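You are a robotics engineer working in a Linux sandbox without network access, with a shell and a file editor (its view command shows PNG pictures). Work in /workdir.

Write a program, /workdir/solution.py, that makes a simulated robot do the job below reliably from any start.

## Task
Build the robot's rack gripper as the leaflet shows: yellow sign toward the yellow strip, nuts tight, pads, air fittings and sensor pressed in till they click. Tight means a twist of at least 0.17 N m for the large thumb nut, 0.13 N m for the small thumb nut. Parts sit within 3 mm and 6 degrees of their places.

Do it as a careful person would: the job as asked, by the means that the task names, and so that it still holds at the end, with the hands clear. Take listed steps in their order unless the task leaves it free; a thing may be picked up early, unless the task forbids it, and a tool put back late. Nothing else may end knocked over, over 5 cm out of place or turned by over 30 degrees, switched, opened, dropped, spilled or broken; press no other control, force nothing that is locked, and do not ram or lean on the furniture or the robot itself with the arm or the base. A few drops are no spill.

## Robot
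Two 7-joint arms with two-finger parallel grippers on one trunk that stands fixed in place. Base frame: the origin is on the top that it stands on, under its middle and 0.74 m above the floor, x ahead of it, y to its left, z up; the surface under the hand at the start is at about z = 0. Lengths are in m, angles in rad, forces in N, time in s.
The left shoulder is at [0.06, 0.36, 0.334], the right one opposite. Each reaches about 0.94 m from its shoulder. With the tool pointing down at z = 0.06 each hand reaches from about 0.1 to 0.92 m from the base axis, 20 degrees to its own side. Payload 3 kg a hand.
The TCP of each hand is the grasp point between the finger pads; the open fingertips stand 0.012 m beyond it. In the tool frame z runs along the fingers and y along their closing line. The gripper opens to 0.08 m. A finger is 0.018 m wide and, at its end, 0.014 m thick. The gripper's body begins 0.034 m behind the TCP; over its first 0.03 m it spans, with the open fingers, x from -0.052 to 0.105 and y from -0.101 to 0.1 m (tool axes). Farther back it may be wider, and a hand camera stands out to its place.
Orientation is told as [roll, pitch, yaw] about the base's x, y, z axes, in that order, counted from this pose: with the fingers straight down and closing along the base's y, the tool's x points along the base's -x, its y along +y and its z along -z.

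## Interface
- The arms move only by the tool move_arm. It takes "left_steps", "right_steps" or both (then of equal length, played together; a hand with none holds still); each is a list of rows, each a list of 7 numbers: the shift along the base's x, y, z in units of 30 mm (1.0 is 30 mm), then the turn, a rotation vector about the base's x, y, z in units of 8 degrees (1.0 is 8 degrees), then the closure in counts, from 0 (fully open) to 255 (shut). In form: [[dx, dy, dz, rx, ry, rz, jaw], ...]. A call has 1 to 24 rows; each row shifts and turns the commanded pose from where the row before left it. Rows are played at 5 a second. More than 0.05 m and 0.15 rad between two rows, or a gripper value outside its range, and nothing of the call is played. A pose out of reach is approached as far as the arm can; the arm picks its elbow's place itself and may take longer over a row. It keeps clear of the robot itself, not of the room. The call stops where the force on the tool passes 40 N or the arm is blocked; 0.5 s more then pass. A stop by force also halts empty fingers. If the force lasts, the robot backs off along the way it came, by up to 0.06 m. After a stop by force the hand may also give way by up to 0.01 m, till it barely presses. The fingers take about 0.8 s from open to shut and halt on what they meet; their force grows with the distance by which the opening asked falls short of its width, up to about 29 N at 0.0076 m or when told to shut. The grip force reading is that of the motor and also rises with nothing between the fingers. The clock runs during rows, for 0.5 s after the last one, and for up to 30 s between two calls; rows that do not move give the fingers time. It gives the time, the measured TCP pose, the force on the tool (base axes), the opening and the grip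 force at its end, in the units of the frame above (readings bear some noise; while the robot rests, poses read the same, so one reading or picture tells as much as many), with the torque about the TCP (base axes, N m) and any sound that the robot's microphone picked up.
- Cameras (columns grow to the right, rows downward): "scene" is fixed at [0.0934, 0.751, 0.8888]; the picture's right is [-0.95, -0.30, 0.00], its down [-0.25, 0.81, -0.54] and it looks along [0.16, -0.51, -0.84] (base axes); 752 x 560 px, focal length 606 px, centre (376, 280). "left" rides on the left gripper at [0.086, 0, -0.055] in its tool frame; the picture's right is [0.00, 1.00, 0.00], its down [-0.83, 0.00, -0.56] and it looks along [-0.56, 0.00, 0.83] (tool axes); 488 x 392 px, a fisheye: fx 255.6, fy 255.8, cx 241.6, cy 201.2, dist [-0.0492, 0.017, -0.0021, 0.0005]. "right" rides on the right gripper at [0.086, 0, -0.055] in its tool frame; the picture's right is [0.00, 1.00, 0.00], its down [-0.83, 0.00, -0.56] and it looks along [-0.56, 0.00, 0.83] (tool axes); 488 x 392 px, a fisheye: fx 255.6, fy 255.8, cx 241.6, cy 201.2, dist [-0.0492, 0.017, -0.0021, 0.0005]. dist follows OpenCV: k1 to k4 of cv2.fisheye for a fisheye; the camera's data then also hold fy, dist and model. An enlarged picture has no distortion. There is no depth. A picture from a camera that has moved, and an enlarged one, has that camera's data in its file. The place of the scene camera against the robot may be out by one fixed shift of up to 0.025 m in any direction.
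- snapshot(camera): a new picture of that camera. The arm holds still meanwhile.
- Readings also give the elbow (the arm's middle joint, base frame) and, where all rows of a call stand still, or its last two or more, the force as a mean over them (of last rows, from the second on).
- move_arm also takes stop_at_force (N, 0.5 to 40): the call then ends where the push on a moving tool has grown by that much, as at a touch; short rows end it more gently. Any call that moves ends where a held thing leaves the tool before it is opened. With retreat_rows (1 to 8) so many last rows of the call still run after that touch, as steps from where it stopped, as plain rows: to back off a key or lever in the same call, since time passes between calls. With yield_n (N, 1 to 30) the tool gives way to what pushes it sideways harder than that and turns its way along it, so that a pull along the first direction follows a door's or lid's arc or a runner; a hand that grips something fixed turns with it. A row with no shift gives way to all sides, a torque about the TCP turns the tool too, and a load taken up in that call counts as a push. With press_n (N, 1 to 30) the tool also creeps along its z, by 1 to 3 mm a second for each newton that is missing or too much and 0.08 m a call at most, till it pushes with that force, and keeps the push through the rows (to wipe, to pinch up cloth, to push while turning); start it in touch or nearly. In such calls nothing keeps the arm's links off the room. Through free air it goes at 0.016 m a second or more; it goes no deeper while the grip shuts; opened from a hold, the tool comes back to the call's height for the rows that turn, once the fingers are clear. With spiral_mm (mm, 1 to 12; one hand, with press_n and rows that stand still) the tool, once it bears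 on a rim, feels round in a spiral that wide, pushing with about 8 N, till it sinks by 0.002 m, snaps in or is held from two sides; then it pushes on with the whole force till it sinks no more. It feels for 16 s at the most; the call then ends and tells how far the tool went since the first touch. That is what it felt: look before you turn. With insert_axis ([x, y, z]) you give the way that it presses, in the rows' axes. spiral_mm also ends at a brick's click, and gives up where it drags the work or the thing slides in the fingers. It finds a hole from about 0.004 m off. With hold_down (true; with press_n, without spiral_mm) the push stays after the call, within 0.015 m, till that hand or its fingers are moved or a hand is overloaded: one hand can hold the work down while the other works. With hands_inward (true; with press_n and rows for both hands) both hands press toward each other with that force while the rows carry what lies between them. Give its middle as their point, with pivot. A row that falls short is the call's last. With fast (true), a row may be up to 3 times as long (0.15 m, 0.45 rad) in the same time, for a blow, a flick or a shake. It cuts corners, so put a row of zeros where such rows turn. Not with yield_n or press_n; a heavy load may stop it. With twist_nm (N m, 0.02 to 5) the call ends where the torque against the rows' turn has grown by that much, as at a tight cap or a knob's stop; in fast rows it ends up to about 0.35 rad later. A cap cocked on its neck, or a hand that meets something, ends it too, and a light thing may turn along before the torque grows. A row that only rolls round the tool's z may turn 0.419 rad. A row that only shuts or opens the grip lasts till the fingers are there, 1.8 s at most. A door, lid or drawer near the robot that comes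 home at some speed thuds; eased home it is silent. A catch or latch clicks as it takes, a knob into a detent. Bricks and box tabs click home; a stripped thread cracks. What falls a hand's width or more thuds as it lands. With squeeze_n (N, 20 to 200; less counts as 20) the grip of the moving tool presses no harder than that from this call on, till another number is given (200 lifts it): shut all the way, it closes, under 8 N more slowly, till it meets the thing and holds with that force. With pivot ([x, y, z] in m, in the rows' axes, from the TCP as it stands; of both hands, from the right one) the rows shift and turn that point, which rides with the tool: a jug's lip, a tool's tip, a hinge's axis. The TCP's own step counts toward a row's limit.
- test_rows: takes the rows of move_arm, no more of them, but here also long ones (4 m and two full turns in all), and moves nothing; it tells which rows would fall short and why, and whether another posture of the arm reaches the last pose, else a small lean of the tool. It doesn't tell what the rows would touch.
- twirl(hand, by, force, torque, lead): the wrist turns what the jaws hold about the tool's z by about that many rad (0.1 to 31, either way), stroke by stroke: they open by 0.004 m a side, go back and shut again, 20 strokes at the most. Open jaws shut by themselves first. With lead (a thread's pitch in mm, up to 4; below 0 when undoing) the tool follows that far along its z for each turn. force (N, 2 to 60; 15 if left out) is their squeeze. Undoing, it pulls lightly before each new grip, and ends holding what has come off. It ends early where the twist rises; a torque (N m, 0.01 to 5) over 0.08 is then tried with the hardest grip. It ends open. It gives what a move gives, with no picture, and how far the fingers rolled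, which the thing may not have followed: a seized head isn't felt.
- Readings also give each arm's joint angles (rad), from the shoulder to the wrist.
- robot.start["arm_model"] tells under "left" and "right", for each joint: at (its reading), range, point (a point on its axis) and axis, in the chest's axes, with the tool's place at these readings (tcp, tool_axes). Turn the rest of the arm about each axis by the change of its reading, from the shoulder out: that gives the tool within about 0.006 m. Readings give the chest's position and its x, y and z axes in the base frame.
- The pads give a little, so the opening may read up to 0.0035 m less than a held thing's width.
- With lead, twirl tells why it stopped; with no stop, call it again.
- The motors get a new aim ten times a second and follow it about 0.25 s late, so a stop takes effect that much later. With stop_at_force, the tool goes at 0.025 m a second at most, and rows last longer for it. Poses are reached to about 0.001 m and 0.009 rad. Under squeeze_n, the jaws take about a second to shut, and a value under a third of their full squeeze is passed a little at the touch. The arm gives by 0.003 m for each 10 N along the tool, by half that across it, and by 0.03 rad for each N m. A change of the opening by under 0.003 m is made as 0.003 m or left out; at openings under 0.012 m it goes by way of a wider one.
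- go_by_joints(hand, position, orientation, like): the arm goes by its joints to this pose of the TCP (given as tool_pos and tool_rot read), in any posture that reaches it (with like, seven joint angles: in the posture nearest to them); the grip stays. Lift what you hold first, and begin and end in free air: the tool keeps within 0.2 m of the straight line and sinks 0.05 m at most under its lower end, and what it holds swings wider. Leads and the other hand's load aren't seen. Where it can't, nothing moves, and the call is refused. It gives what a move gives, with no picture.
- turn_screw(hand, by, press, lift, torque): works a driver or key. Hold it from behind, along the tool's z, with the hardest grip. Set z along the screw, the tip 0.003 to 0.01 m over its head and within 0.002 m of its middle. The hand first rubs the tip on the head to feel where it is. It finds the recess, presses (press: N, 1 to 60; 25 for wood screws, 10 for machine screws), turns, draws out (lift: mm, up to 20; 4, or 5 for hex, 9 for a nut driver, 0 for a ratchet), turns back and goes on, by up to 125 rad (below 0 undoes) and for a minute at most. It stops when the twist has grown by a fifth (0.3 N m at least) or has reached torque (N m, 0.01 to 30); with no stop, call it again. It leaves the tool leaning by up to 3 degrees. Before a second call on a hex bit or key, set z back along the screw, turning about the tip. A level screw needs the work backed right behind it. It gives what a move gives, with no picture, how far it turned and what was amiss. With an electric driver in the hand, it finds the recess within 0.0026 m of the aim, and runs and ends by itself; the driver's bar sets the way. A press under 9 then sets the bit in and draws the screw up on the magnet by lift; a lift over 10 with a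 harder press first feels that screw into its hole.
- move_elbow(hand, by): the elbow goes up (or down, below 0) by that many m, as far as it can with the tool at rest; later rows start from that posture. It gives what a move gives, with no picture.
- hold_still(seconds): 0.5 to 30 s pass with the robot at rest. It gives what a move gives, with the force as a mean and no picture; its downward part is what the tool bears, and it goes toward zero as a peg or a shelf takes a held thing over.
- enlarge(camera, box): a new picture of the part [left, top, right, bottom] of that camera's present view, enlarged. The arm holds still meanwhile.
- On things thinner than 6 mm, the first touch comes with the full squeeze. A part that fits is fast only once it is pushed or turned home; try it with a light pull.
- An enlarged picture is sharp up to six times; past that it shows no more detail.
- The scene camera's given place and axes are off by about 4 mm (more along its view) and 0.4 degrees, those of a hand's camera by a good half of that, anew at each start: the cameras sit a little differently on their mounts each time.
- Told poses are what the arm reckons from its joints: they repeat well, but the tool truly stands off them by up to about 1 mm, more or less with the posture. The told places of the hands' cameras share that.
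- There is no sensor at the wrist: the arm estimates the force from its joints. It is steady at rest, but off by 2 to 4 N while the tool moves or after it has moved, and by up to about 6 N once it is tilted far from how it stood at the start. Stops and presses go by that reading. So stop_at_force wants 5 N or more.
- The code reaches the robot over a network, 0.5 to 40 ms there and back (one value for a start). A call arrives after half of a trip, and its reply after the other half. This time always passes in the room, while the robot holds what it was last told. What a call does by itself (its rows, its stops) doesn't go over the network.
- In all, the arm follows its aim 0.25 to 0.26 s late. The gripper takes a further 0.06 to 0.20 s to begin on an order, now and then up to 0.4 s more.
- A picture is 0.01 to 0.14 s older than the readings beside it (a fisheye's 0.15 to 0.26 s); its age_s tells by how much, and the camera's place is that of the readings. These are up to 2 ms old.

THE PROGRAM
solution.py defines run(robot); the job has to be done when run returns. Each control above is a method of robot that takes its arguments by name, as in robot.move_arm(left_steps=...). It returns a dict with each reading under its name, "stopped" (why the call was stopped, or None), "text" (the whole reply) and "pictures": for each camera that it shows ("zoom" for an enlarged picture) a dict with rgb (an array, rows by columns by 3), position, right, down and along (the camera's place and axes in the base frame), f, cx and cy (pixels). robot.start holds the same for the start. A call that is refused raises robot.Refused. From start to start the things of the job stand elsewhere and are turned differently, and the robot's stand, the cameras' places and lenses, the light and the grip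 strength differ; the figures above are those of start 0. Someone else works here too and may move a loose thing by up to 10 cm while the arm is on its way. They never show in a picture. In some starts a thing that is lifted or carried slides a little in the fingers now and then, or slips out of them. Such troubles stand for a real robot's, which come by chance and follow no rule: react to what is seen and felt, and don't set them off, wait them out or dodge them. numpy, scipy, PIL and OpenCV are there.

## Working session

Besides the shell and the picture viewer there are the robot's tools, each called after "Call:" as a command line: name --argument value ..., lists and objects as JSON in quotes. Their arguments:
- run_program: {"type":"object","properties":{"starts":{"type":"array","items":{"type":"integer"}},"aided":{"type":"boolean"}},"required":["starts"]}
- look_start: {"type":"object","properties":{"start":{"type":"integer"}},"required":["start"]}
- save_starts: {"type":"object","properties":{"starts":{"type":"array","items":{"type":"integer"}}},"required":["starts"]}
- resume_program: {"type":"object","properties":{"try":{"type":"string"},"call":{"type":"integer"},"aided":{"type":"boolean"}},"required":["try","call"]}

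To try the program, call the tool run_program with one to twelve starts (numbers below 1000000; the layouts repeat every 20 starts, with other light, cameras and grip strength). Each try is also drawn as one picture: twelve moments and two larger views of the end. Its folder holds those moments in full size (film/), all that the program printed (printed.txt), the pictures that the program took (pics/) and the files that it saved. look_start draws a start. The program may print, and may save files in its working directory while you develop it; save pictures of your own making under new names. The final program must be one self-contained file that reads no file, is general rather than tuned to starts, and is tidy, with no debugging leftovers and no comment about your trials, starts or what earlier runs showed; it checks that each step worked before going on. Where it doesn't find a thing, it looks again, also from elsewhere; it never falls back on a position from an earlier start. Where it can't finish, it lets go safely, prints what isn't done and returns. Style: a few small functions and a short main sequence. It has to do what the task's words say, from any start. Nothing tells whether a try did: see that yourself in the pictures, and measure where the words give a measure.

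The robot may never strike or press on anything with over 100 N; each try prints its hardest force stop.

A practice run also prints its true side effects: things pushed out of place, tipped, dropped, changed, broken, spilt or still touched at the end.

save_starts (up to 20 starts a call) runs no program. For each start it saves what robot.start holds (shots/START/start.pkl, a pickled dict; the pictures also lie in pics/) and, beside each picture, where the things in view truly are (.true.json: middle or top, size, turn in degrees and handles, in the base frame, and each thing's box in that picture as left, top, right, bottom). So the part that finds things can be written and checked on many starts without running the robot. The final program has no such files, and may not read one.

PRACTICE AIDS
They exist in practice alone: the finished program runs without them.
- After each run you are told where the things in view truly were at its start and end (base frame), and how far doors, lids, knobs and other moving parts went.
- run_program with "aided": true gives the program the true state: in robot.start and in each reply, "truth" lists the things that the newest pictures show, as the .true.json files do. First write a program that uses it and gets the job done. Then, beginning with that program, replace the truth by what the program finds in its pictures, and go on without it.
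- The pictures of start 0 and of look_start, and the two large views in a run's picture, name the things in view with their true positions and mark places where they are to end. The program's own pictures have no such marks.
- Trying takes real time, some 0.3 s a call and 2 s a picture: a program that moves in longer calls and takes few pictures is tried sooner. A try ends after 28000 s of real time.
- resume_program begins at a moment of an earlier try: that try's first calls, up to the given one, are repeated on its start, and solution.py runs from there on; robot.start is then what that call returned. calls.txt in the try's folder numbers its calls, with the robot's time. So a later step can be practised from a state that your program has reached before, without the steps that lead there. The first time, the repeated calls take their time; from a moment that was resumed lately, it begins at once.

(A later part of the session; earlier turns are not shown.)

```bash
cd /workdir && cat src/h_bench.py src/i_find.py
```

```text
# ---------------------------------------------------------------- both arms among the things

FRAME_POSTS = [Thing(Kind("robot", Shape([("white", lathe([(radius, 0), (radius, 420)], at))], spacing=10)), np.eye(4))
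               for radius, at in ((38, (0, 0)), (80, (60, 360)), (80, (60, -360)))]

WALL = Kind("wall", Shape([("white", block((0, 250), (-900, 900), (0, 900)))], spacing=100))
SAFE_HEIGHT = 0.11


class Bench:
    def __init__(self, robot):
        readings = dict(robot.start)
        self.arms = [Arm(robot, hand, readings) for hand in HANDS]
        self.plate, self.busy, self.reliefs = Thing(KINDS["tool plate"], np.eye(4)), None, {}
        self.things = [self.plate]
        self.add_to_work(self.plate)

    def loose(self, kind):
        return [thing for thing in self.things if thing.kind is kind and not thing.fitted]

    def fitted(self, kind):
        return [thing for thing in self.things if thing.kind is kind and thing.fitted]

    def lacks(self):
        return [kind for kind in KINDS.values() if kind.clamps and sum(thing.kind is kind for thing in self.things) < kind.count]

    def forget(self, things):
        self.things = [thing for thing in self.things if thing not in things]

    def add_to_work(self, thing):
        """Takes note of a fitted part. The work is the plate with all such parts, as one thing."""
        thing.fitted, solids, outlines = True, [], []
        for part in (part for part in self.things if part.fitted):
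            at = inverse(self.plate.at) @ part.at
            for total, items in zip((solids, outlines), part.shape.recipe):
                total += [(mark, carry(at, corners * MM) / MM) for mark, corners in items]
        self.work = Thing(Kind("work", Shape(solids, outlines, 2)), self.plate.at)

    def place_work(self, at):
        change = levelled(at, 0) @ inverse(self.plate.at)
        for thing in [self.work] + [thing for thing in self.things if thing.fitted]:
            thing.at = levelled(change @ thing.at, thing.at[2, 3])

    def reaches(self, arm, *goals):
        self.use(arm)
        return all(map(arm.reaches, goals))

    def relief(self, *without):
        things = [thing for thing in self.things + FRAME_POSTS if thing not in (*without, *(arm.held for arm in self.arms))]
        key = b"".join(thing.at.tobytes() for thing in things)
        self.reliefs[key] = self.reliefs.pop(key, None) or Relief(things)
        self.reliefs = dict(list(self.reliefs.items())[-4:])
        return self.reliefs[key]

    def park(self, arm):
        self.travel(arm, pose((0.25, 0.68 * arm.side, 0.42), lean(45 * DEG * arm.side)), 0.3)

    def use(self, arm):
        """Takes the other arm out of this one's way, and this one out of a twisted posture."""
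        if self.busy is not arm:
            self.park(self.arms[arm is self.arms[0]])
        self.busy = arm
        if abs(arm.joints[2]) > 0.9 and not arm.held:
            arm.unwind()

    def is_clear(self, arm, path):
        """Whether the hand and its load keep off everything on the way, the straight ways up and down aside."""
        path = [at for leg in zip([arm.tool] + path, path) if norm((leg[1] - leg[0])[:2]).max() > 1e-6
                for at in [leg[0]] + between(*leg, 12 * MM)]
        return not path or self.relief().room(carry(np.array(path), arm.outline()), 7).min() > 7 * MM

    def route(self, arm, goal, lowest, then):
        for other_way in (False, True):
            paths = (arm.arc(goal, height, other_way) for height in np.arange(lowest, 0.45, 0.02))
            path = next((path for path in paths if self.is_clear(arm, path)), None)
            if path and arm.can_follow([*path, *then]):
                return path
        return None

    def travel(self, arm, goal, lowest=0.0, then=()):
        """Goes to a pose in free air, as low as is safe, in a posture that also reaches the poses that are to follow."""
        path = self.route(arm, goal, lowest, then)
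        if path is None:
            arm.unwind()
            path = self.route(arm, goal, lowest, then)
        if path is None:
            arm.shun([goal, *then][-1])
            raise Trouble(f"the {arm.hand} arm finds no way to its goal")
        self.follow(arm, path)

    def follow(self, arm, path):
        if arm.move(*path)["stopped"]:
            arm.shun(path[-1])
            raise Blocked(f"the {arm.hand} arm was stopped on its way")

    def outlooks(self, arm, point, distance):
        """Tool poses for a view of a point from above, and for slanting views from all round it."""
        def usable(poses):
            return [at for at in poses if arm.strain(at) < 1.1 and self.relief().room(carry(at, arm.outline()), 7) > 15 * MM]

        yaws = arm.middle_yaw(point) + np.arange(-160, 161, 20) * DEG
        above = sorted(usable(aimed(point, yaw, CAMERA_SLANT, distance) for yaw in yaws), key=arm.strain)
        ring = [at for yaw in yaws for at in usable(aimed(point, yaw, tilt, distance) for tilt in (0, 0.2))[:1]]
        return above[:1], ring

    def look_round(self, point, span, distance, arms=None):
        """A view from above and three slanting ones, by the arm that gets round the point best."""
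        options = {arm: self.outlooks(arm, point, distance) for arm in arms or self.arms}
        arm = max(options, key=lambda arm: 8 * len(options[arm][0]) + min(len(options[arm][1]), 13) + 2.5 * (arm is self.busy))
        above, ring = options[arm]
        sides = np.unique((np.array([0.1, 0.5, 0.9]) * len(ring)).astype(int)) if ring else []
        self.use(arm)
        views = []
        for at in above + [ring[side] for side in sides]:
            path = self.route(arm, at, SAFE_HEIGHT, ())
            if path:
                self.follow(arm, path)
                views.append(arm.picture(point, span))
        if len(views) < 2:
            arm.unwind()
            raise Trouble(f"the {arm.hand} hand gets no good look at {point.round(2)}")
        return views


# ---------------------------------------------------------------- finding the things

SMALL_KINDS = [kind for kind in KINDS.values() if kind.small]
LARGE_KINDS = [KINDS[name] for name in ("adapter plate", "gripper body", "gripper leaflet", "finger parts board",
                                        "gripper body board")]
LEVELS = (11 * MM, 0.0, 18 * MM)
Sighting = namedtuple("Sighting", "score share thing")
score_of = attrgetter("score")


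def loose_marks(view, things):
    """The pixels on edges that belong to none of these things."""
    claimed = np.zeros(view.size[::-1], np.uint8)
    width = int(np.ceil(2.5 + 2.5 * MM / view.pixel_size(view.on_level(view.size / 2, 0))))
    for shape, at in [(thing.shape, thing.at) for thing in things] + [screen[:2] for screen in view.screens]:
        lines = view.project(carry(at, shape.edge[shape.edges_from(carry(inverse(at), view.eye))]))[0]
        for pixel in lines[(abs(lines) < 2000).all(1)].astype(int):
            cv2.circle(claimed, pixel.tolist(), width, 1, -1)
        for patch in shape.cover:
            pixels, depth = view.project(carry(at, patch))
            if depth.min() > 0.02:
                outline = cv2.convexHull(pixels.astype(np.int32))
                cv2.polylines(cv2.fillConvexPoly(claimed, outline, 1), [outline], True, 1, 2 * width)
    return (view.edges[0] > 0.55) & (claimed == 0)


def sighting(thing, views, others):
    """Weighs a pose by the views, and by whether the thing then rests on something, neither sunk nor afloat."""
    seen, found = sum(evidence(thing.shape, thing.at, view) for view in views) + (1e-6, 0)
    points = carry(thing.at, thing.kind.bulk)
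    gaps = np.min([points[:, 2]] + [other.shape.distance(carry(inverse(other.at), points)) for other in others
                                    if norm(other.middle - thing.middle) < other.shape.radius + thing.shape.radius], axis=0)
    doubt = np.clip(2 * (gaps < -1.5 * MM).mean() - 0.06, 0, 0.25) + 0.1 * np.clip(gaps.min() / (2 * MM) - 1, 0, 1)
    share = found / seen - doubt * thing.kind.small
    return Sighting((share - 0.45) * seen, share, thing)


def refined(kind, at, views, others, level=False):
    slack = (0.2 * MM, 0.001) if level else (4 * MM, 0.25)
    reach, rounds = (3 * kind.step, 14) if kind.floor else (1.2 * kind.step, 9)
    at = fit(kind.shape, at, views, reach, (kind.step * 2,) * 2 + slack[:1] + slack[1:] * 2 + (0.25,), rounds)
    return max((sighting(Thing(kind, at @ double), views, others) for double in kind.doubles), key=score_of)


def polished(thing, views, others):
    """The best that comes of fitting a thing anew from poses round about its own."""
    starts = [nudged(thing.at, np.append(0 * axis, 0.2 * axis), thing.middle) for axis in (X, Y, Z, -X, -Y, -Z)]
    starts += [thing.at @ double for double in thing.kind.doubles]
    return max((refined(thing.kind, at, views, others) for at in starts), key=score_of)


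def overlap(one, other):
    if norm(one.middle - other.middle) > one.shape.radius + other.shape.radius:
        return False
    sunk = [(b.shape.distance(carry(inverse(b.at) @ a.at, a.shape.cloud)) < -MM).mean() for a, b in ((one, other), (other, one))]
    return max(sunk) > 0.04 or norm(one.middle - other.middle) < 9 * MM


def places_for(kind, view, middle, radius, others):
    """Spots round a point, on the table or on what stands there, where the view shows a sign of such a thing."""
    relief, places = Relief(others), middle * (1, 1, 0) + grid(*[np.arange(-radius, radius, kind.step)] * 2, [0])
    places = places[norm((places - middle)[:, :2]) < radius]
    levels = np.round([relief.height(places + step) for step in grid(*[(-0.4, 0, 0.4)] * 2, [0]) * kind.shape.radius], 3)
    places = np.unique(np.concatenate([places + Z * level[:, None] for level in np.sort(levels, axis=0)[::4]]), axis=0)
    places = places[view.frames(places + 10 * MM * Z)]
    columns, rows = view.project(places + 10 * MM * Z)[0].astype(int).T
    tints, signs = np.bincount(kind.shape.tint + 1)[1:], [loose_marks(view, others)]
    if len(tints) and kind.small:
        signs.append(cv2.morphologyEx((view.tints[tints.argmax()] > 0.5).astype(np.uint8), cv2.MORPH_OPEN, np.ones((2, 2))))
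    distances = [cv2.distanceTransform(1 - sign.astype(np.uint8), cv2.DIST_L2, 3)[rows, columns] for sign in signs]
    return places[np.max(distances, axis=0) * view.pixel_size(middle) < 0.45 * kind.shape.radius]


def recognise(kinds, views, middle, radius, others):
    """The things of these kinds that lie within a radius of a point, among some others that are known."""
    found, things = [], []
    for kind in kinds:
        places = places_for(kind, views[0], middle, radius + 5 * MM, others)
        found += [refined(kind, at, views, others) for at in guesses(kind, views, places, 12 if kind.small else 4)]
    for _, share, thing in sorted(found, key=score_of, reverse=True):
        if share > 0.45 and not any(overlap(thing, other) for other in things):
            _, share, thing = polished(thing, views, others)
            things += [thing] * bool(share > 0.56 and not any(overlap(thing, other) for other in things))
    return [thing for thing in things if norm((thing.middle - middle)[:2]) < radius][:sum(kind.count for kind in kinds)]


def inspect(bench, point, kind):
    """Looks closely at a place from all sides, and notes what lies there: small parts, or else a thing of this kind."""
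    kinds, radius, span = (SMALL_KINDS, 50 * MM, 0.15) if kind.small else ([kind], 40 * MM, 0.24)
    point = np.append(point[:2], min(0.7 * bench.relief().height(point, 6), 0.07) + 15 * MM)
    views = bench.look_round(point, span, 0.23 if kind.small else 0.26)
    others = [thing for thing in bench.things if thing.fitted or thing.kind not in kinds]
    found = recognise(kinds, views, point, radius, others)
    bench.forget([old for old in bench.things if old not in others and (
        norm((old.middle - point)[:2]) < radius - 6 * MM or any(overlap(old, new) for new in found))])
    bench.things += found


def overview(bench, offset):
    """Pictures of the whole table from high up, each with the arm that took it."""
    left, right = bench.arms
    pictures = []
    for arm, x, y, tilt, distance, span in ((right, 0.4, -0.25, CAMERA_SLANT, 0.42, 0.48), (right, 0.4, 0.1, CAMERA_SLANT, 0.42, 0.48),
                                            (right, 0.52, 0.1, 0.2, 0.52, 0.8), (left, 0.4, 0.45, CAMERA_SLANT, 0.42, 0.48)):
        point = np.array([x, y, 0]) + offset
        bench.use(arm)
        bench.travel(arm, aimed(point, 0, tilt, distance), 0.33)
        pictures.append((arm, arm.picture(point - X * 0.08 * (span < 0.5), span)))
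    return pictures


def large_thing(kind, views, known):
    """The best sighting of an upright large thing; one that stands on the table is sought beside those known."""
    levels = [0.0] if kind.floor else LEVELS
    places = grid(np.arange(0.1, 0.75, kind.step), np.arange(-0.45, 0.7, kind.step), levels[:1])
    places = places[Relief([thing for thing in known if thing.kind.floor and kind.floor]).height(places, 50) == 0]
    poses = [at for view in views for at in guesses(kind, [view], places[view.frames(places)], 4)]
    poses = [at for number, at in enumerate(poses) if all(apart(kind, at, other) > kind.step for other in poses[:number])]
    best = max((refined(kind, at, views, [], True) for at in poses), key=score_of)
    return max(best, *(refined(kind, levelled(best.thing.at, z), views, [], True) for z in levels), key=score_of)


def cloth_heap(views):
    """A heap that holds whatever the views show of the cloth."""
    points = []
    for view in views:
        mask = cv2.morphologyEx((view.tints[TINTS.index("teal")] > 0.5).astype(np.uint8), cv2.MORPH_OPEN, np.ones((13, 13)))
        points += list(view.on_level(np.argwhere(mask)[::7, ::-1].astype(float), 0.03)[:, :2] / MM)
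    if len(points) < 30:
        return []
    rim = np.array(points)[ConvexHull(points).vertices]
    layers = [np.insert(rim.mean(0) + share * (rim - rim.mean(0)), 2, z, 1) for share, z in ((1.05, 0), (1.05, 50), (0.6, 145))]
    return [Thing(Kind("cloth", Shape([("teal", np.vstack(layers))], spacing=10)), np.eye(4))]


def unexplained(views, things):
    """Points of the table where the views show something unknown, and how strongly; straight lines hardly count."""
    points, weights = [], []
    for view in views:
        marks = loose_marks(view, things + FRAME_POSTS)
        total, *lean = (cv2.blur((marks * part).astype(np.float32), (21, 21))
                        for part in (1, np.cos(2 * view.edges[1]), np.sin(2 * view.edges[1])))
        points.append(view.on_level(np.argwhere(marks)[:, ::-1].astype(float), 15 * MM))
        weights.append((total - np.hypot(*lean))[marks])
    points, weights = np.concatenate(points), np.concatenate(weights)
    inside = ((points[:, :2] > (0.06, -0.44)) & (points[:, :2] < (0.68, 0.66))).all(1)
    return points, weights * inside * (Relief(FRAME_POSTS).height(points, 25) == 0)


def find_large_things(bench, views, kinds):
    """Finds the loose things of these kinds anew, and takes the wall to be right behind the farthest thing."""
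    for kind in kinds:
        bench.forget(bench.loose(kind) + bench.loose(WALL))
        if not bench.fitted(kind):
            _, share, thing = large_thing(kind, views, bench.things)
            bench.things += [thing] * bool(share > (0.4 if kind.floor else 0.6))
        for view in views:
            view.screens += [(thing.shape, thing.at, MM) for thing in bench.loose(kind) if not kind.floor]
    ends = [carry(thing.at, thing.shape.corners)[:, 0].max() for thing in bench.things if thing.kind.name in KINDS]
    bench.things.append(Thing(WALL, flat(max(*ends, 0.68) + 10 * MM, 0)))


def find_small_parts(bench, views):
    """Inspects one unknown spot of the views after the other, till no small part is lacking."""
    visited = []
    while any(kind.small for kind in bench.lacks()) and len(visited) < 16:
        points, weights = unexplained(views, bench.things)
        weights *= norm(points[:, None] - np.array(visited + [9 * X])).min(1) > 35 * MM
        if weights.max() < 0.04:
            break
        near = points[(norm(points - points[weights.argmax()]) < 50 * MM) & (weights > min(0.1, 0.7 * weights.max()))]
        visited.append((near.min(0) + near.max(0)) / 2)
        inspect(bench, visited[-1], SMALL_KINDS[0])


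def find_work(bench, views):
    _, share, work = max((large_thing(bench.work.kind, [view], []) for view in views), key=score_of)
    if share < 0.45:
        raise Trouble("the tool plate isn't in sight")
    bench.place_work(work.at)


def survey(bench, offset=0 * X):
    """Finds the things on the table, and sets the hands' cameras right by the plate."""
    pictures = overview(bench, offset)
    views = [view for _, view in pictures]
    bench.things = [thing for thing in bench.things if thing.kind.name in KINDS] + cloth_heap(views)
    find_work(bench, views)
    find_large_things(bench, views[:3], [KINDS["gripper leaflet"]])
    for arm in [arm for arm in bench.arms if arm.mount is CAMERA]:
        bench.place_work(arm.calibrate(bench.look_round(bench.plate.middle, 0.25, 0.25, [arm]), bench.plate.at))
    for arm, view in pictures:
        view.camera = view.tool @ arm.mount
    find_large_things(bench, views, LARGE_KINDS)
    find_small_parts(bench, views[:2] + views[3:])
```

```bash
cd /workdir && cat src/j_plan.py src/k_skills.py
```

```text
# ---------------------------------------------------------------- choosing a grip

HAND_CORNERS = HAND_POINTS[ConvexHull(HAND_POINTS).vertices][::2]
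STEEPEST = 62 * DEG
Move = namedtuple("Move", "cost thing arm grip width opening goal")
cost_of = attrgetter("cost")


def tilt_of(tools):
    return np.arccos(np.clip(-tools[..., 2, 2], -1, 1))


def toppled(kind, at):
    """The stance that a thing falls into when it is let go in a pose near one."""
    ups = (at[:3, :3] @ kind.twins[:, :3, :3] @ np.transpose(kind.rests)).swapaxes(1, 2).reshape(-1, 3)
    corners = carry(at, kind.bulk)
    spin = Rotation.from_matrix(aligning(ups[ups[:, 2].argmax()], Z)).as_rotvec()
    return nudged(at, np.append(0 * spin, spin), corners[corners[:, 2].argmin()])


def roughly_clear(relief, tools, widths):
    tips = grid((-9 * MM, 9 * MM), SIDES, [12 * MM]) * (1 + Y * (np.reshape(widths, (-1, 1, 1)) / 2 + 8 * MM - 1))
    return (relief.room(carry(tools, tips), 1) > 0.6 * MM) & (relief.room(carry(tools, HAND_CORNERS), 4) > 2 * MM)


@lru_cache(maxsize=None)
def fouls(kind, index):
    """Whether a grip touches its part with more than the pads."""
    grip, width = kind.grips[0][index], kind.grips[1][index]
    for points, gap in ((jaw_points(width + 1.6 * MM), 0), (HAND_POINTS, 3 * MM)):
        points = carry(grip, points)
        points = points[norm(points - kind.shape.middle) < kind.shape.radius + gap]
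        if len(points) and kind.shape.distance(points).min() < gap:
            return True
    return False


def tightness(relief, tool, width):
    """What it costs to have the open hand at a pose (inf: no room), and how far it may be open there."""
    for cost, spare, margin in ((0, 16, 4), (0.2, 10, 4), (0.5, 10, 1), (0.7, 16, 1), (1.0, 6, 1)):
        opening = max(width + spare * MM, 13 * MM)
        if relief.admits(tool, opening, margin):
            return cost, opening
    return np.inf, None


def candidates(bench, thing, stances):
    """Grips that may do, the most promising first: the cost so far, the grip's number and the row of its goals."""
    grips, widths, flaws = thing.kind.grips
    picks = thing.at @ grips
    usable = np.nonzero((tilt_of(picks) < STEEPEST) & (abs(picks[:, 2, 1]) < 0.6))[0]
    usable = usable[roughly_clear(bench.relief(), picks[usable], widths[usable] + 2 * MM)]
    costs = flaws[usable] + tilt_of(picks[usable]) ** 2 + 3 * abs(picks[usable, 2, 1])
    found = []
    for row, goals in enumerate(stances):
        places, leaning = goals[0] @ grips[usable], norm(turn_between(goals[0], toppled(thing.kind, goals[0]))) > 0.1
        fine = (tilt_of(places) < STEEPEST) & (abs(places[:, 2, 1]) < 0.2)
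        fine[fine] = carry(places[fine], HAND_CORNERS)[..., 2].min(-1) > 2 * MM
        found += zip((costs + 0.9 * leaning + tilt_of(places) ** 2 + 3 * abs(places[:, 2, 1]))[fine], usable[fine], repeat(row))
    return sorted(found)


def best_moves(bench, thing, stances, extras=0.0, count=1):
    """The easiest ways to take a thing to the best few of some goals, each under the number of its column.
    stances: rows of goals that differ by yaw and shift only; extras: what each column costs on top."""
    here, rest, best = bench.relief(), bench.relief(thing), {}
    extras, reached = np.broadcast_to(extras, stances.shape[1]), np.full(stances.shape[1] + count, np.inf)
    for cost, index, row in candidates(bench, thing, stances)[:6000]:
        limit = np.sort(reached)[count - 1]
        allowance = np.minimum(reached[:-count], limit) - extras - cost - 0.04 * min(limit, 4) - 0.04
        if allowance.max() < 0.2 * min(cost, 1):
            break
        grip, width = thing.kind.grips[0][index], thing.kind.grips[1][index]
        pick, places = thing.at @ grip, stances[row] @ grip
        strains = {arm: arm.strain(pick) + 0.2 * (arm is not bench.busy) for arm in bench.arms}
        if min(strains.values()) >= allowance.max() or fouls(thing.kind, index) or not rest.admits(pick, width):
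            continue
        cramp, opening = tightness(here, pick, width)
        ways = [(cramp + strain + arm.strain(places[column]), column, arm)
                for column in np.nonzero(roughly_clear(rest, places, width))[0]
                for arm, strain in strains.items() if cramp + strain < allowance[column]]
        ways = sorted((way for way in ways if way[0] < allowance[way[1]]), key=lambda way: way[0] + extras[way[1]])
        for effort, column, arm in ways[:12]:
            total = cost + effort + extras[column] + tightness(rest, places[column], width)[0]
            if total < reached[column]:
                reached[column], best[column] = total, Move(total, thing, arm, grip, width, opening, stances[row, column])
    return best


def free_spots(bench, thing):
    """Level poses on a few bare places of the table, where a thing may be laid down with room round it."""
    relief, spots, size = bench.relief(thing), [], round(thing.shape.radius / MM)
    points = grid(np.arange(0.22, 0.6, 0.02), np.arange(-0.36, 0.56, 0.02), [0])
    poses = shifted(pose(rotation=turn(np.arange(12)[:, None] * 30 * DEG * Z)), points[:, None])
    footprint = thing.shape.cloud[::5] if not thing.kind.small else Z[None]
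    bare = relief.height(carry(poses, footprint), 35 if thing.kind.small else 10).max(-1) == 0
    crowding = 10 * relief.height(points, size + 55) + 5 * relief.height(points, 110) + 2 * abs(points[:, 0] - 0.42)
    for number in np.argsort(crowding + norm(points - bench.plate.middle) + norm(points - thing.middle) / 2):
        if len(spots) < 3 and bare[number].any() and all(norm(points[number] - points[spot]) > 0.08 for spot in spots):
            spots.append(number)
    return poses[spots][bare[spots]]


def stances_at(spots, kind, up, leans=()):
    """Rows of poses at the spots with an axis up, or leaning from that so little that the thing will fall into it."""
    return np.array([spots @ kind.resting(up, spin) @ twin for spin in [0 * X, *leans]
                     for twin in kind.twins[:1 if up[2] and not spin.any() else None]])


def plan_regrips(bench, thing, seat):
    """Moves that lay a thing down in the open; they count half, but include the cost of going on to the seat."""
    kind, lying, anchors, moves = thing.kind, thing.at, [(0, 1, seat)], []
    spots, toll = free_spots(bench, thing), 0.6 if kind.small else 1.3
    for up in kind.rests if len(spots) else ():
        onward = np.full(len(spots), 6.0)
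        for cost, weight, thing.at in anchors:
            for column, move in best_moves(bench, thing, stances_at(spots, kind, up), count=5).items():
                onward[column] = min(onward[column], cost + weight * move.cost)
        if up[2]:
            anchors += [(onward.min() + toll, 0.5, spots[onward.argmin()] @ kind.resting(up, spin)) for spin in kind.leans]
        thing.at = lying
        found = best_moves(bench, thing, stances_at(spots, kind, up, kind.leans), 2 * (onward + toll)).values()
        moves += [move._replace(cost=move.cost / 2) for move in found]
        if any(move.cost < anchors[-1][0] + 1.8 for move in moves):
            break
    return moves


def plan_clearing(bench, things):
    """Moves that take a small neighbour of these things away."""
    near = [other for other in bench.things if other.kind.small and not other.fitted and other not in things
            and any(norm(other.middle - thing.middle) < 0.08 for thing in things)]
    return [move._replace(cost=move.cost + 60 * min(norm(other.middle - thing.middle) for thing in things))
            for other in near for spots in [free_spots(bench, other)] if len(spots) for up in other.kind.rests
            for move in best_moves(bench, other, stances_at(spots, other.kind, up)).values()]


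def next_move(bench, kind, seat, patient):
    """The best move that brings a part of this kind to the seat or, with patience, makes that easier."""
    things = bench.loose(kind)
    if not things:
        raise Missing(Thing(kind, seat))
    for _ in range(6):
        moves = [move for thing in things for move in best_moves(bench, thing, (seat @ kind.twins)[None]).values()]
        if not moves or patient and min(map(cost_of, moves)) > 1.6:
            moves += [move for thing in things for move in plan_regrips(bench, thing, seat)]
        move = min(moves or plan_clearing(bench, things), key=cost_of, default=None)
        if move and bench.reaches(move.arm, move.thing.at @ move.grip, move.goal @ move.grip):
            return move
    raise Trouble(f"no grip is found for the {kind.name}")


# ---------------------------------------------------------------- taking a part and putting it somewhere

SLIPS = [np.zeros(6)] + [side * np.array(slip) for side in SIDES
                         for slip in ((3 * MM, 0, 0, 0, 0, 0), (0, 0, 3 * MM, 0, 0, 0), (0, 0, 0, 0, 0.25, 0))]


def span_for(thing):
    return min(0.2, max(0.07, 3 * thing.shape.radius))


def hover(bench, arm, tool, least=30 * MM, over=0.0):
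    """The pose straight over another at which the hand and its load are well clear of everything and of a height."""
    points = carry(tool, arm.outline())
    return shifted(tool, Z * max(least, 10 * MM - min(bench.relief().room(points, 7), points[:, 2].min() - over)))


def lift(bench, arm, least=30 * MM):
    arm.move(hover(bench, arm, arm.tool, least), step=12 * MM)


def measure(bench, view, thing, reach, doubt, start=None):
    """Where a view shows a thing to be, and how well it bears that out."""
    view = view.behind([other for other in bench.things if other is not thing and other.kind.name in KINDS
                        and not (other.fitted and thing is bench.work)])
    at = fit(thing.shape, thing.at, [view], reach, doubt, start=start)
    return at, share_borne_out(thing.shape, at, view)


def check_place(bench, arm, thing, doubt, reach=3 * MM):
    """Looks whether a thing is where it should be, and notes its exact pose."""
    at, share = measure(bench, arm.picture(thing.middle, span_for(thing)), thing, reach, doubt)
    if share < 0.42:
        raise Missing(thing)
    thing.at = at


def check_hold(bench, arm, view=None):
    """Notes how the held part sits between the fingers; since it was first seen there it may have slid or swung."""
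    thing, first = arm.held, arm.first_hold is None
    view = view or arm.picture(carry(arm.tool @ arm.hold, thing.shape.middle), span_for(thing))
    axes = np.kron(np.eye(2), view.tool[:3, :3])
    latest, thing.at = view.tool @ arm.hold, view.tool @ (arm.hold if first else arm.first_hold)
    spread = axes @ np.diag([MM if first else 0.4 * MM, 0.5 * MM, 0.8 * MM, 0.03, 0.1, 0.03]) ** 2 @ axes.T
    spread[2, 2] += (0 if first else 1.5 * MM) ** 2
    fits = [measure(bench, view, thing, 2 * MM, np.linalg.inv(spread), nudged(latest, axes @ slip, view.tool[:3, 3]))
            for slip in SLIPS]
    thing.at, share = fits[np.argmax([share + 0.05 * (number == 0) for number, (_, share) in enumerate(fits)])]
    if share < 0.45:
        raise Trouble(f"the {thing.kind.name} doesn't sit in the hand as it should")
    arm.hold = inverse(view.tool) @ thing.at
    arm.first_hold = arm.hold if first else arm.first_hold


def check_work(bench, view, reach):
    """Notes where the work now stands."""
    at, share = measure(bench, view, bench.work, reach, (reach / 2, reach / 2, 0.5 * MM, 0.001, 0.001, 3 * reach))
    if share < 0.5:
        raise Missing(bench.plate)
    bench.place_work(at)


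def lower(arm, goal, step=1.5 * MM):
    """Goes gently down to a pose or till something bears the load; gives the height that is left."""
    for _ in range(2):
        if (arm.tool - goal)[2, 3] > 1.2 * MM:
            arm.move(shifted(goal, -2 * MM * Z), step=step, stop_at_force=9)
    return (arm.tool - goal)[2, 3]


def come_down(arm, tool, thing):
    """Lowers the open hand round a thing."""
    for step in (4 * MM, 2 * MM):
        if not arm.move(tool, step=step, stop_at_force=12)["stopped"] or (arm.tool - tool)[2, 3] < 2 * MM:
            return arm.settle(tool, tolerance=0.7 * MM, tries=2)
    raise Missing(thing)


def shut_on(arm, thing, width):
    opening = arm.gap
    arm.grip(0)
    if not -4 * MM < arm.gap - width < 2 * MM:
        arm.grip(opening)
        raise Missing(thing)


def take(bench, move):
    arm, thing = move.arm, move.thing
    bench.use(arm)
    arm.grip(move.opening)
    bench.travel(arm, hover(bench, arm, thing.at @ move.grip, over=thing.top), SAFE_HEIGHT, [thing.at @ move.grip])
    check_place(bench, arm, thing, (2 * MM, 2 * MM, 0.7 * MM if thing.kind.small else 2 * MM, 0.03, 0.03, 0.05),
                3 * MM if thing.kind.small else 6 * MM)
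    come_down(arm, thing.at @ move.grip, thing)
    shut_on(arm, thing, move.width)
    seen = inverse(arm.tool) @ thing.at
    arm.held, arm.origin = thing, arm.tool
    arm.hold, arm.first_hold = shifted(seen, -Y * (seen @ move.grip)[1, 3]), None
    lift(bench, arm)
    check_hold(bench, arm)


def let_go(bench, arm):
    """Opens the hand as far as there is room, and lifts it off."""
    opening = tightness(bench.relief(), arm.tool, arm.gap + MM)[1]
    arm.release()
    arm.grip(opening or max(arm.gap + 7 * MM, 13 * MM))
    lift(bench, arm)


def set_down(bench, move):
    arm, tool = move.arm, move.goal @ inverse(move.arm.hold)
    bench.travel(arm, hover(bench, arm, tool, 25 * MM), then=[tool])
    check_hold(bench, arm)
    tool = move.goal @ inverse(arm.hold)
    arm.move(shifted(tool, 8 * MM * Z), step=12 * MM)
    lower(arm, tool)
    let_go(bench, arm)
    move.thing.at = toppled(move.thing.kind, move.goal)


def put_back(bench, arm):
    """Lays what the hand holds where it was taken from."""
    lift(bench, arm)
    bench.travel(arm, hover(bench, arm, arm.origin), then=[arm.origin])
    arm.move(shifted(arm.origin, 10 * MM * Z), step=4 * MM, stop_at_force=12)
    lower(arm, arm.origin)
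    let_go(bench, arm)


def line_up(bench, arm, base, place, rise):
    """Brings the held part just over its place on the base, by eye; gives the tool pose at which it is home."""
    def home():
        return base.at @ place @ inverse(arm.hold)

    thing = arm.held
    above = hover(bench, arm, shifted(home(), Z * rise), 15 * MM, bench.work.top)
    bench.travel(arm, above, then=[home()])
    check_work(bench, arm.picture(bench.plate.middle, 0.24), 6 * MM)
    for clearance in (8 * MM, 2 * MM, 2 * MM):
        before = home()
        arm.move(shifted(before, Z * (rise + clearance)), step=12 * MM)
        view = arm.picture(carry(base.at @ place, Z * (rise + thing.shape.middle[2] / 2)), span_for(thing) + 0.02)
        check_hold(bench, arm, view)
        check_work(bench, view, 2 * MM)
        if base is not bench.plate:
            base.at = levelled(measure(bench, view, base, MM, (0.5 * MM,) * 3 + (0.001, 0.001, 0.01))[0], base.at[2, 3])
        if not bench.relief().admits(shifted(home(), MM * Z), arm.gap, 0):
            raise Trouble(f"there is no room for the hand as the {thing.kind.name} now sits in it")
        if clearance < 3 * MM and norm(carry(before, arm.hold[:3, 3]) - carry(home(), arm.hold[:3, 3])) < 0.7 * MM:
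            break
    arm.settle(shifted(home(), Z * (rise + MM)), arm.hold[:3, 3])
    return home()
```

```bash
cd /workdir && cat src/l_job.py; cat dev/ps.py dev/mkb2.py dev/ed.py dev/fake.py; cat dev/tv.sh
```

```text
# ---------------------------------------------------------------- fitting the parts

def slide_on(arm, goal):
    """Lowers the held part into or over its seat as far as it goes by itself, feeling for the way if need be."""
    if lower(arm, goal) < 2.2 * MM:
        return True
    arm.stay(3, press_n=8, spiral_mm=4, insert_axis=[0, 0, -1])
    aside = (arm.tool - goal)[:3, 3] * (1, 1, 0)
    return norm(aside) < 4 * MM and lower(arm, shifted(goal, aside)) < 2.2 * MM


def press_home(arm, home):
    """Pushes straight down, harder and harder, till there is a click; without one, tries the part by a light pull."""
    for force in (28, 35):
        if arm.clicks == 0:
            arm.move(shifted(arm.tool, -16 * MM * Z), step=MM, stop_at_force=force - max(0.0, arm.read("force")[2]))
    if arm.clicks == 0:
        arm.move(shifted(arm.tool, 12 * MM * Z), step=MM, stop_at_force=10 + max(0.0, arm.read("force")[2]))
    return arm.clicks > 0 or (arm.tool - home)[2, 3] < 2 * MM and arm.read("force")[2] < -3


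def put_on(bench, arm, base, place):
    """Sets the held part on its seat, and presses it in if it is a push fit."""
    kind, arm.clicks = arm.held.kind, 0
    rise, proud = WAYS[kind.shape]
    for _ in range(3):
        home = line_up(bench, arm, base, place, rise)
        if slide_on(arm, shifted(home, Z * proud)) and (kind.shape not in PUSH_FITS or press_home(arm, home)) or arm.clicks:
            return let_go(bench, arm)
        arm.move(shifted(arm.tool, Z * (home[2, 3] + rise + 6 * MM - arm.tool[2, 3])), step=6 * MM)
    arm.shun(home)
    raise Trouble(f"the {kind.name} doesn't go onto its seat")


def stroke_arc(bench, nut, top, width):
    """The arm, and its poses over the widest clockwise stroke round a nut for which there is room."""
    relief, options = bench.relief(nut), []
    for arm, height in product(bench.arms, (1, 2.5, 4)):
        yaws = arm.middle_yaw(nut.middle) + np.arange(140, -141, -5) * DEG
        poses = [pose((*nut.at[:2, 3], top + height * MM), lean(yaw)) for yaw in yaws]
        costs = np.array([arm.strain(at) if relief.admits(at, width + 5 * MM) else np.inf for at in poses])
        costs += height / 20 + 0.2 * (arm is not bench.busy)
        options += [(costs[first:last].max() + 12 / (last - first), arm, poses[first:last])
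                    for last in range(len(yaws) + 1) for first in range(max(0, last - 31), last - 4)]
    return min(options, key=lambda option: option[0])


def stroke(arm, nut, poses, width):
    """Grips a nut at the start of an arc and turns it to the end; gives the twist that the fingers then let go of."""
    start, end = (heading(at[:, 0]) for at in (poses[0], poses[-1]))
    arm.play(arm.roll(wrap(start - heading(arm.tool[:, 0]))))
    shut_on(arm, nut, width)
    arm.play(arm.roll(wrap(end - start)))
    twist = arm.read("wrist_torque")[2]
    arm.grip(width + 5 * MM)
    return twist - arm.read("wrist_torque")[2]


def reach_for_nut(bench, nut, top, width):
    """Sets an open hand round a nut; gives the arm and the poses of its stroke."""
    for _ in range(8):
        cost, arm, poses = stroke_arc(bench, nut, top, width)
        if cost < np.inf and bench.reaches(arm, poses[0], poses[-1]):
            arm.grip(width + 5 * MM)
            bench.travel(arm, hover(bench, arm, poses[0], 20 * MM), then=poses[::3])
            check_place(bench, arm, nut, (MM, MM, 4 * MM, 0.03, 0.03, 0.01))
            come_down(arm, shifted(poses[0], (nut.at - poses[0])[:3, 3] * (1, 1, 0)), nut)
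            return arm, poses
    raise Trouble(f"there is no room to turn the {nut.kind.name}")


def tighten(bench, nut, seat):
    """Turns a nut down, stroke by stroke, till it is at its seat and two strokes running end with enough twist."""
    width, height = np.ptp(nut.shape.corners, axis=0)[1:]
    arm, poses = reach_for_nut(bench, nut, seat[2, 3] + height, width)
    twists = [0.0]
    for number in range(1, round(75 / (5 * DEG * (len(poses) - 1)))):
        twists.append(stroke(arm, nut, poses, width))
        tight = min(twists[-2:]) > TIGHT[nut.shape] + 0.05
        if tight or number % 10 == 0:
            check_place(bench, arm, nut, (0.3 * MM, 0.3 * MM, 4 * MM, 0.003, 0.003, 0.01))
        if tight and (nut.at - seat)[2, 3] < 2 * MM:
            return lift(bench, arm)
    raise Trouble(f"the {nut.kind.name} doesn't get tight")


def fetch(bench, kind, seat):
    """Gets a part of this kind into a hand, by a grip that can bring it to the seat."""
    for regrips in range(6):
        move = next_move(bench, kind, seat, regrips < 3)
        take(bench, move)
        if norm((move.goal - seat)[:3, 3]) < MM:
            return move
        set_down(bench, move)
    raise Trouble(f"the {kind.name} can't be brought into a handy stance")


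def is_seated(part, seat):
    """Whether a part lies on its seat; a nut may still stand high on its stud."""
    proud = np.clip((part.at - seat)[2, 3], 0, WAYS[part.shape][1] + MM) * (part.shape in NUTS)
    return apart(part.kind, part.at, shifted(seat, Z * proud)) < 2.5 * MM


def mount(bench, kind, base, place):
    """Takes a part to its place on a base; gives the part once a click or a picture shows that it is there."""
    move = fetch(bench, kind, base.at @ place)
    arm, part = move.arm, move.thing
    put_on(bench, arm, base, place @ kind.twins[norm((base.at @ place @ kind.twins - move.goal)[:, :3, 0]).argmin()])
    part.at = shifted(base.at @ place, Z * WAYS[kind.shape][1] * (kind.shape in NUTS))
    if kind.shape not in PUSH_FITS:
        check_place(bench, arm, part, (MM, MM, 3 * MM if kind.small else 0.5 * MM, 0.01, 0.01, 0.03))
        if not is_seated(part, base.at @ place):
            raise Missing(part)
    return part


def free_hands(bench):
    """Lays down what the hands hold and lifts them clear; gives the things that were in them."""
    things = [arm.held for arm in bench.arms if arm.held]
    for arm in bench.arms:
        if arm.held and arm.gap > 2 * MM:
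            put_back(bench, arm)
        arm.release()
        lift(bench, arm, 0)
        arm.grip(OPEN / 2)
    return things


def recover(bench, trouble):
    """Frees the hands, and finds again whatever has gone astray."""
    strays = free_hands(bench) + ([trouble.thing] if isinstance(trouble, Missing) else [])
    for thing in strays:
        if thing is not bench.plate:
            bench.forget([thing])
            inspect(bench, thing.middle, thing.kind)
    if bench.plate in strays or bench.lacks() or isinstance(trouble, Blocked):
        survey(bench, np.append(np.random.default_rng().uniform(-0.03, 0.03, 2), 0))


def persist(bench, step, *arguments):
    """Does a step, and after each mishap sets things right and tries it again."""
    mishap = None
    for _ in range(8):
        try:
            if mishap:
                recover(bench, mishap)
            return step(bench, *arguments)
        except Trouble as trouble:
            print(f"Mishap: {trouble}.")
            mishap = trouble
    raise mishap


def fasten(bench, kind, base, place):
    """Makes a part of this kind a part of the work."""
    seated = [part for part in bench.loose(kind) if kind.shape not in PUSH_FITS and is_seated(part, base.at @ place)]
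    part = seated[0] if seated else mount(bench, kind, base, place)
    if kind.shape in NUTS:
        tighten(bench, part, base.at @ place)
    seat = base.at @ place
    part.at = seat if len(kind.twins) == ROUND else levelled(part.at, seat[2, 3])
    bench.add_to_work(part)
    return part


def build(bench):
    """The leaflet's steps. A part's place on its base is given in mm."""
    def install(name, base, x, y, z, yaw=0.0):
        return persist(bench, fasten, KINDS[name], base, flat(x * MM, y * MM, z * MM, yaw))

    for name, colour in (("red air fitting", "red"), ("green air fitting", "green"), ("rack sensor", "orange")):
        install(name, bench.plate, *SOCKETS[colour], 25.5)
    install("adapter plate", bench.plate, 0, 0, 24.3)
    body = install("gripper body", bench.plate, 0, 0, 32.3)
    for side in SIDES:
        install("large thumb nut", bench.plate, 58 * side, 0, 38.3)
    fingers = [install("gripper finger", body, 0, 35 * side, 40, (1 - side) * 90 * DEG) for side in SIDES]
    for side in SIDES:
        install("small thumb nut", body, 0, 20 * side, 48)
    for finger in fingers:
        install("finger pad", finger, 0, 20, 30)


def withdraw(bench):
    free_hands(bench)
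    for arm in bench.arms:
        bench.park(arm)


def run(robot):
    bench = Bench(robot)
    try:
        persist(bench, survey)
        build(bench)
        print("The rack gripper is built.")
    except Trouble as trouble:
        left = [kind.name for kind in KINDS.values() if kind.clamps and len(bench.fitted(kind)) < kind.count]
        print(f"The rack gripper isn't finished, as {trouble}. Still to be fitted: {', '.join(left)}.")
    try:
        withdraw(bench)
    except Trouble as trouble:
        print(f"The hands aren't parked, as {trouble}.")
exec(open('/workdir/dev/fake.py').read())
def load_bench(n):
    b=Bench(Fake(n)); b.things=[]
    for name,at,rec in pickle.load(open(f'/workdir/dev/b{n}.pkl','rb')):
        k=KINDS.get(name) or (WALL if name=='wall' else Kind(name,Shape(*rec,spacing=10)))
        t=Thing(k,at); b.things.append(t)
        if name=='tool plate': b.plate=t
    b.add_to_work(b.plate); return b
def _reaches(self,arm,*g): self.busy=arm; return True
Bench.reaches=_reaches
LOG=[]; import re
def _fasten(bench,kind,base,place):
    seat=base.at@place; s=f"  {kind.name[:12]:12s}"; t0=time.process_time()
    if not bench.loose(kind):
        part=Thing(kind,seat); bench.things.append(part); s+=' LACKING'
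    else:
      for regrips in range(6):
        try: m=next_move(bench,kind,seat,regrips<3)
        except Trouble as e: s+=' FAIL'; part=bench.loose(kind)[0]; break
        part=m.thing; t=lambda T:round(yaw_and_tilt(T)[1][1]/DEG)
        s+=f" [{'' if part.kind is kind else part.kind.name+' '}{m.arm.hand[0]} {m.cost:.1f} t{t(part.at@m.grip)}>{t(m.goal@m.grip)} o{(m.opening-m.width)*1000:.0f}]"; s+="*"*bool(abs(toppled(part.kind,m.goal)-m.goal).max()>.1); part.at=toppled(part.kind,m.goal)
        if norm((m.goal-seat)[:3,3])<MM: break
    part.at=seat
    if kind.shape in NUTS:
        w,h=np.ptp(part.shape.corners,axis=0)[1:]; c,a,p=stroke_arc(bench,part,seat[2,3]+h,w); s+=f" arc {5*len(p)-5} {c:.1f}"
    bench.add_to_work(part); LOG.append((s,time.process_time()-t0)); return part
fasten=_fasten
if __name__=='__main__':
  for n in map(int,sys.argv[1:]):
    LOG.clear(); build(load_bench(n)); print(n,f"cpu {sum(t for _,t in LOG):.0f}",'arcs',[s.split('arc ')[1] for s,_ in LOG if 'arc ' in s])
    for s,t in LOG:
        if 'FAIL' in s or s.count('[')>1+('air' in s) or 'LACK' not in s and float(re.findall(r' (\d+\.\d) t',s)[-1])>1.3+('air' in s) or t>10: print(s.split(' arc')[0],f'{t:.0f}s',flush=True)
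_n=__name__; __name__='x'; exec(open('/workdir/dev/p2.py').read()); __name__=_n
for n in map(int,sys.argv[1:]):
    L,T,M=calibrated(n); b=Bench(Fake(n)); t0=time.time(); V=[l['view'] for l in L[:4]]
    b.things+=cloth_heap(V); b.place_work(M['plateright']); find_large_things(b,V,LARGE_KINDS); s=f'{n}'
    for th in b.things:
        if th.kind.name in KINDS and not th.fitted:
            d,dt,t=match(th,T); s+=f" {th.kind.name[-8:-3]} {d:.1f}/{wrap(heading(th.at[:,0])-t['yaw']*DEG)/DEG:.0f}"
    print(s,f'{time.time()-t0:.0f}s',flush=True)
    old=[x for x in pickle.load(open(f'/workdir/dev/b{n}.pkl','rb')) if x[0] in KINDS and KINDS[x[0]].small]
    for t in T:
        k=KINDS.get(t['name'])
        if k and k.small and not any(x[0]==k.name and norm(carry(x[1],k.shape.middle)-t['centre'])<.008 for x in old) and t['tilt']<5:
            old.append((k.name,flat(*t['centre'][:2],t['foot_top_z'][0],t['yaw']*DEG),None))
    pickle.dump([(t.kind.name,t.at,t.shape.recipe if t.kind.name=='cloth' else None) for t in b.things]+old,open(f'/workdir/dev/b{n}.pkl','wb'))
def sub(p,a,b,n=1):
    p='/workdir/'+p; s=open(p).read(); assert a in s,(p,a); open(p,'w').write(s.replace(a,b,n))
def redef(p,name,text):
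    """replace a top-level def/class (or method, when indented text) by name"""
    import re
    p='/workdir/'+p; s=open(p).read(); ind=re.match(r' *',text.lstrip('\n')).group() if text.strip() else ''
    m=re.search(rf'^{ind}(def|class) {name}\b.*?(?=^\n*(?:{"|".join(" "*k for k in range(0,len(ind)+1,4))})\S|\Z)',s,re.S|re.M); assert m,(p,name)
    open(p,'w').write(s[:m.start()]+(text.strip('\n')+'\n' if text.strip() else '')+(s[m.end():] if text.strip() else s[m.end():].lstrip('\n')))
exec(open('/workdir/dev/load.py').read())
class Fake:
    class Refused(Exception): pass
    def __init__(s,n): s.start=pickle.load(open(f'/workdir/shots/{n%20}/start.pkl','rb'))
def truths(n):
    T=[]
    for f in glob.glob(f'/workdir/shots/{n}/pics/*.true.json'):
        for t in json.load(open(f))['things']:
            if not any(o['name']==t['name'] and norm(np.array(o['centre'])-t['centre'])<0.004 for o in T): T.append(t)
    return T
def fmt(T):
    y, t = yaw_and_tilt(T); return f"{(T[:3,3]*1000).round()} y{y/DEG:.0f} t{(t[:2]/DEG).round().astype(int)}"
#!/bin/sh
# tv.sh run from-regex to-regex [width]
sed -n "/$2/,/$3/p" /workdir/runs/$1/trace.txt | grep -v -E "PIC$|TEST" | sed -E "s/ +/ /g; s/\[ /[/g; s/ \]/]/g; s/w>//; s/'//g; s/stop_at_force/saf/; s/the force on the tool changed by as much.*/touch/; s/^([0-9]+ [0-9]+s) [a-z_>]*>([a-z_]+>[a-z_]+) /\1 \2 /" | cut -c1-${4:-170}
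```

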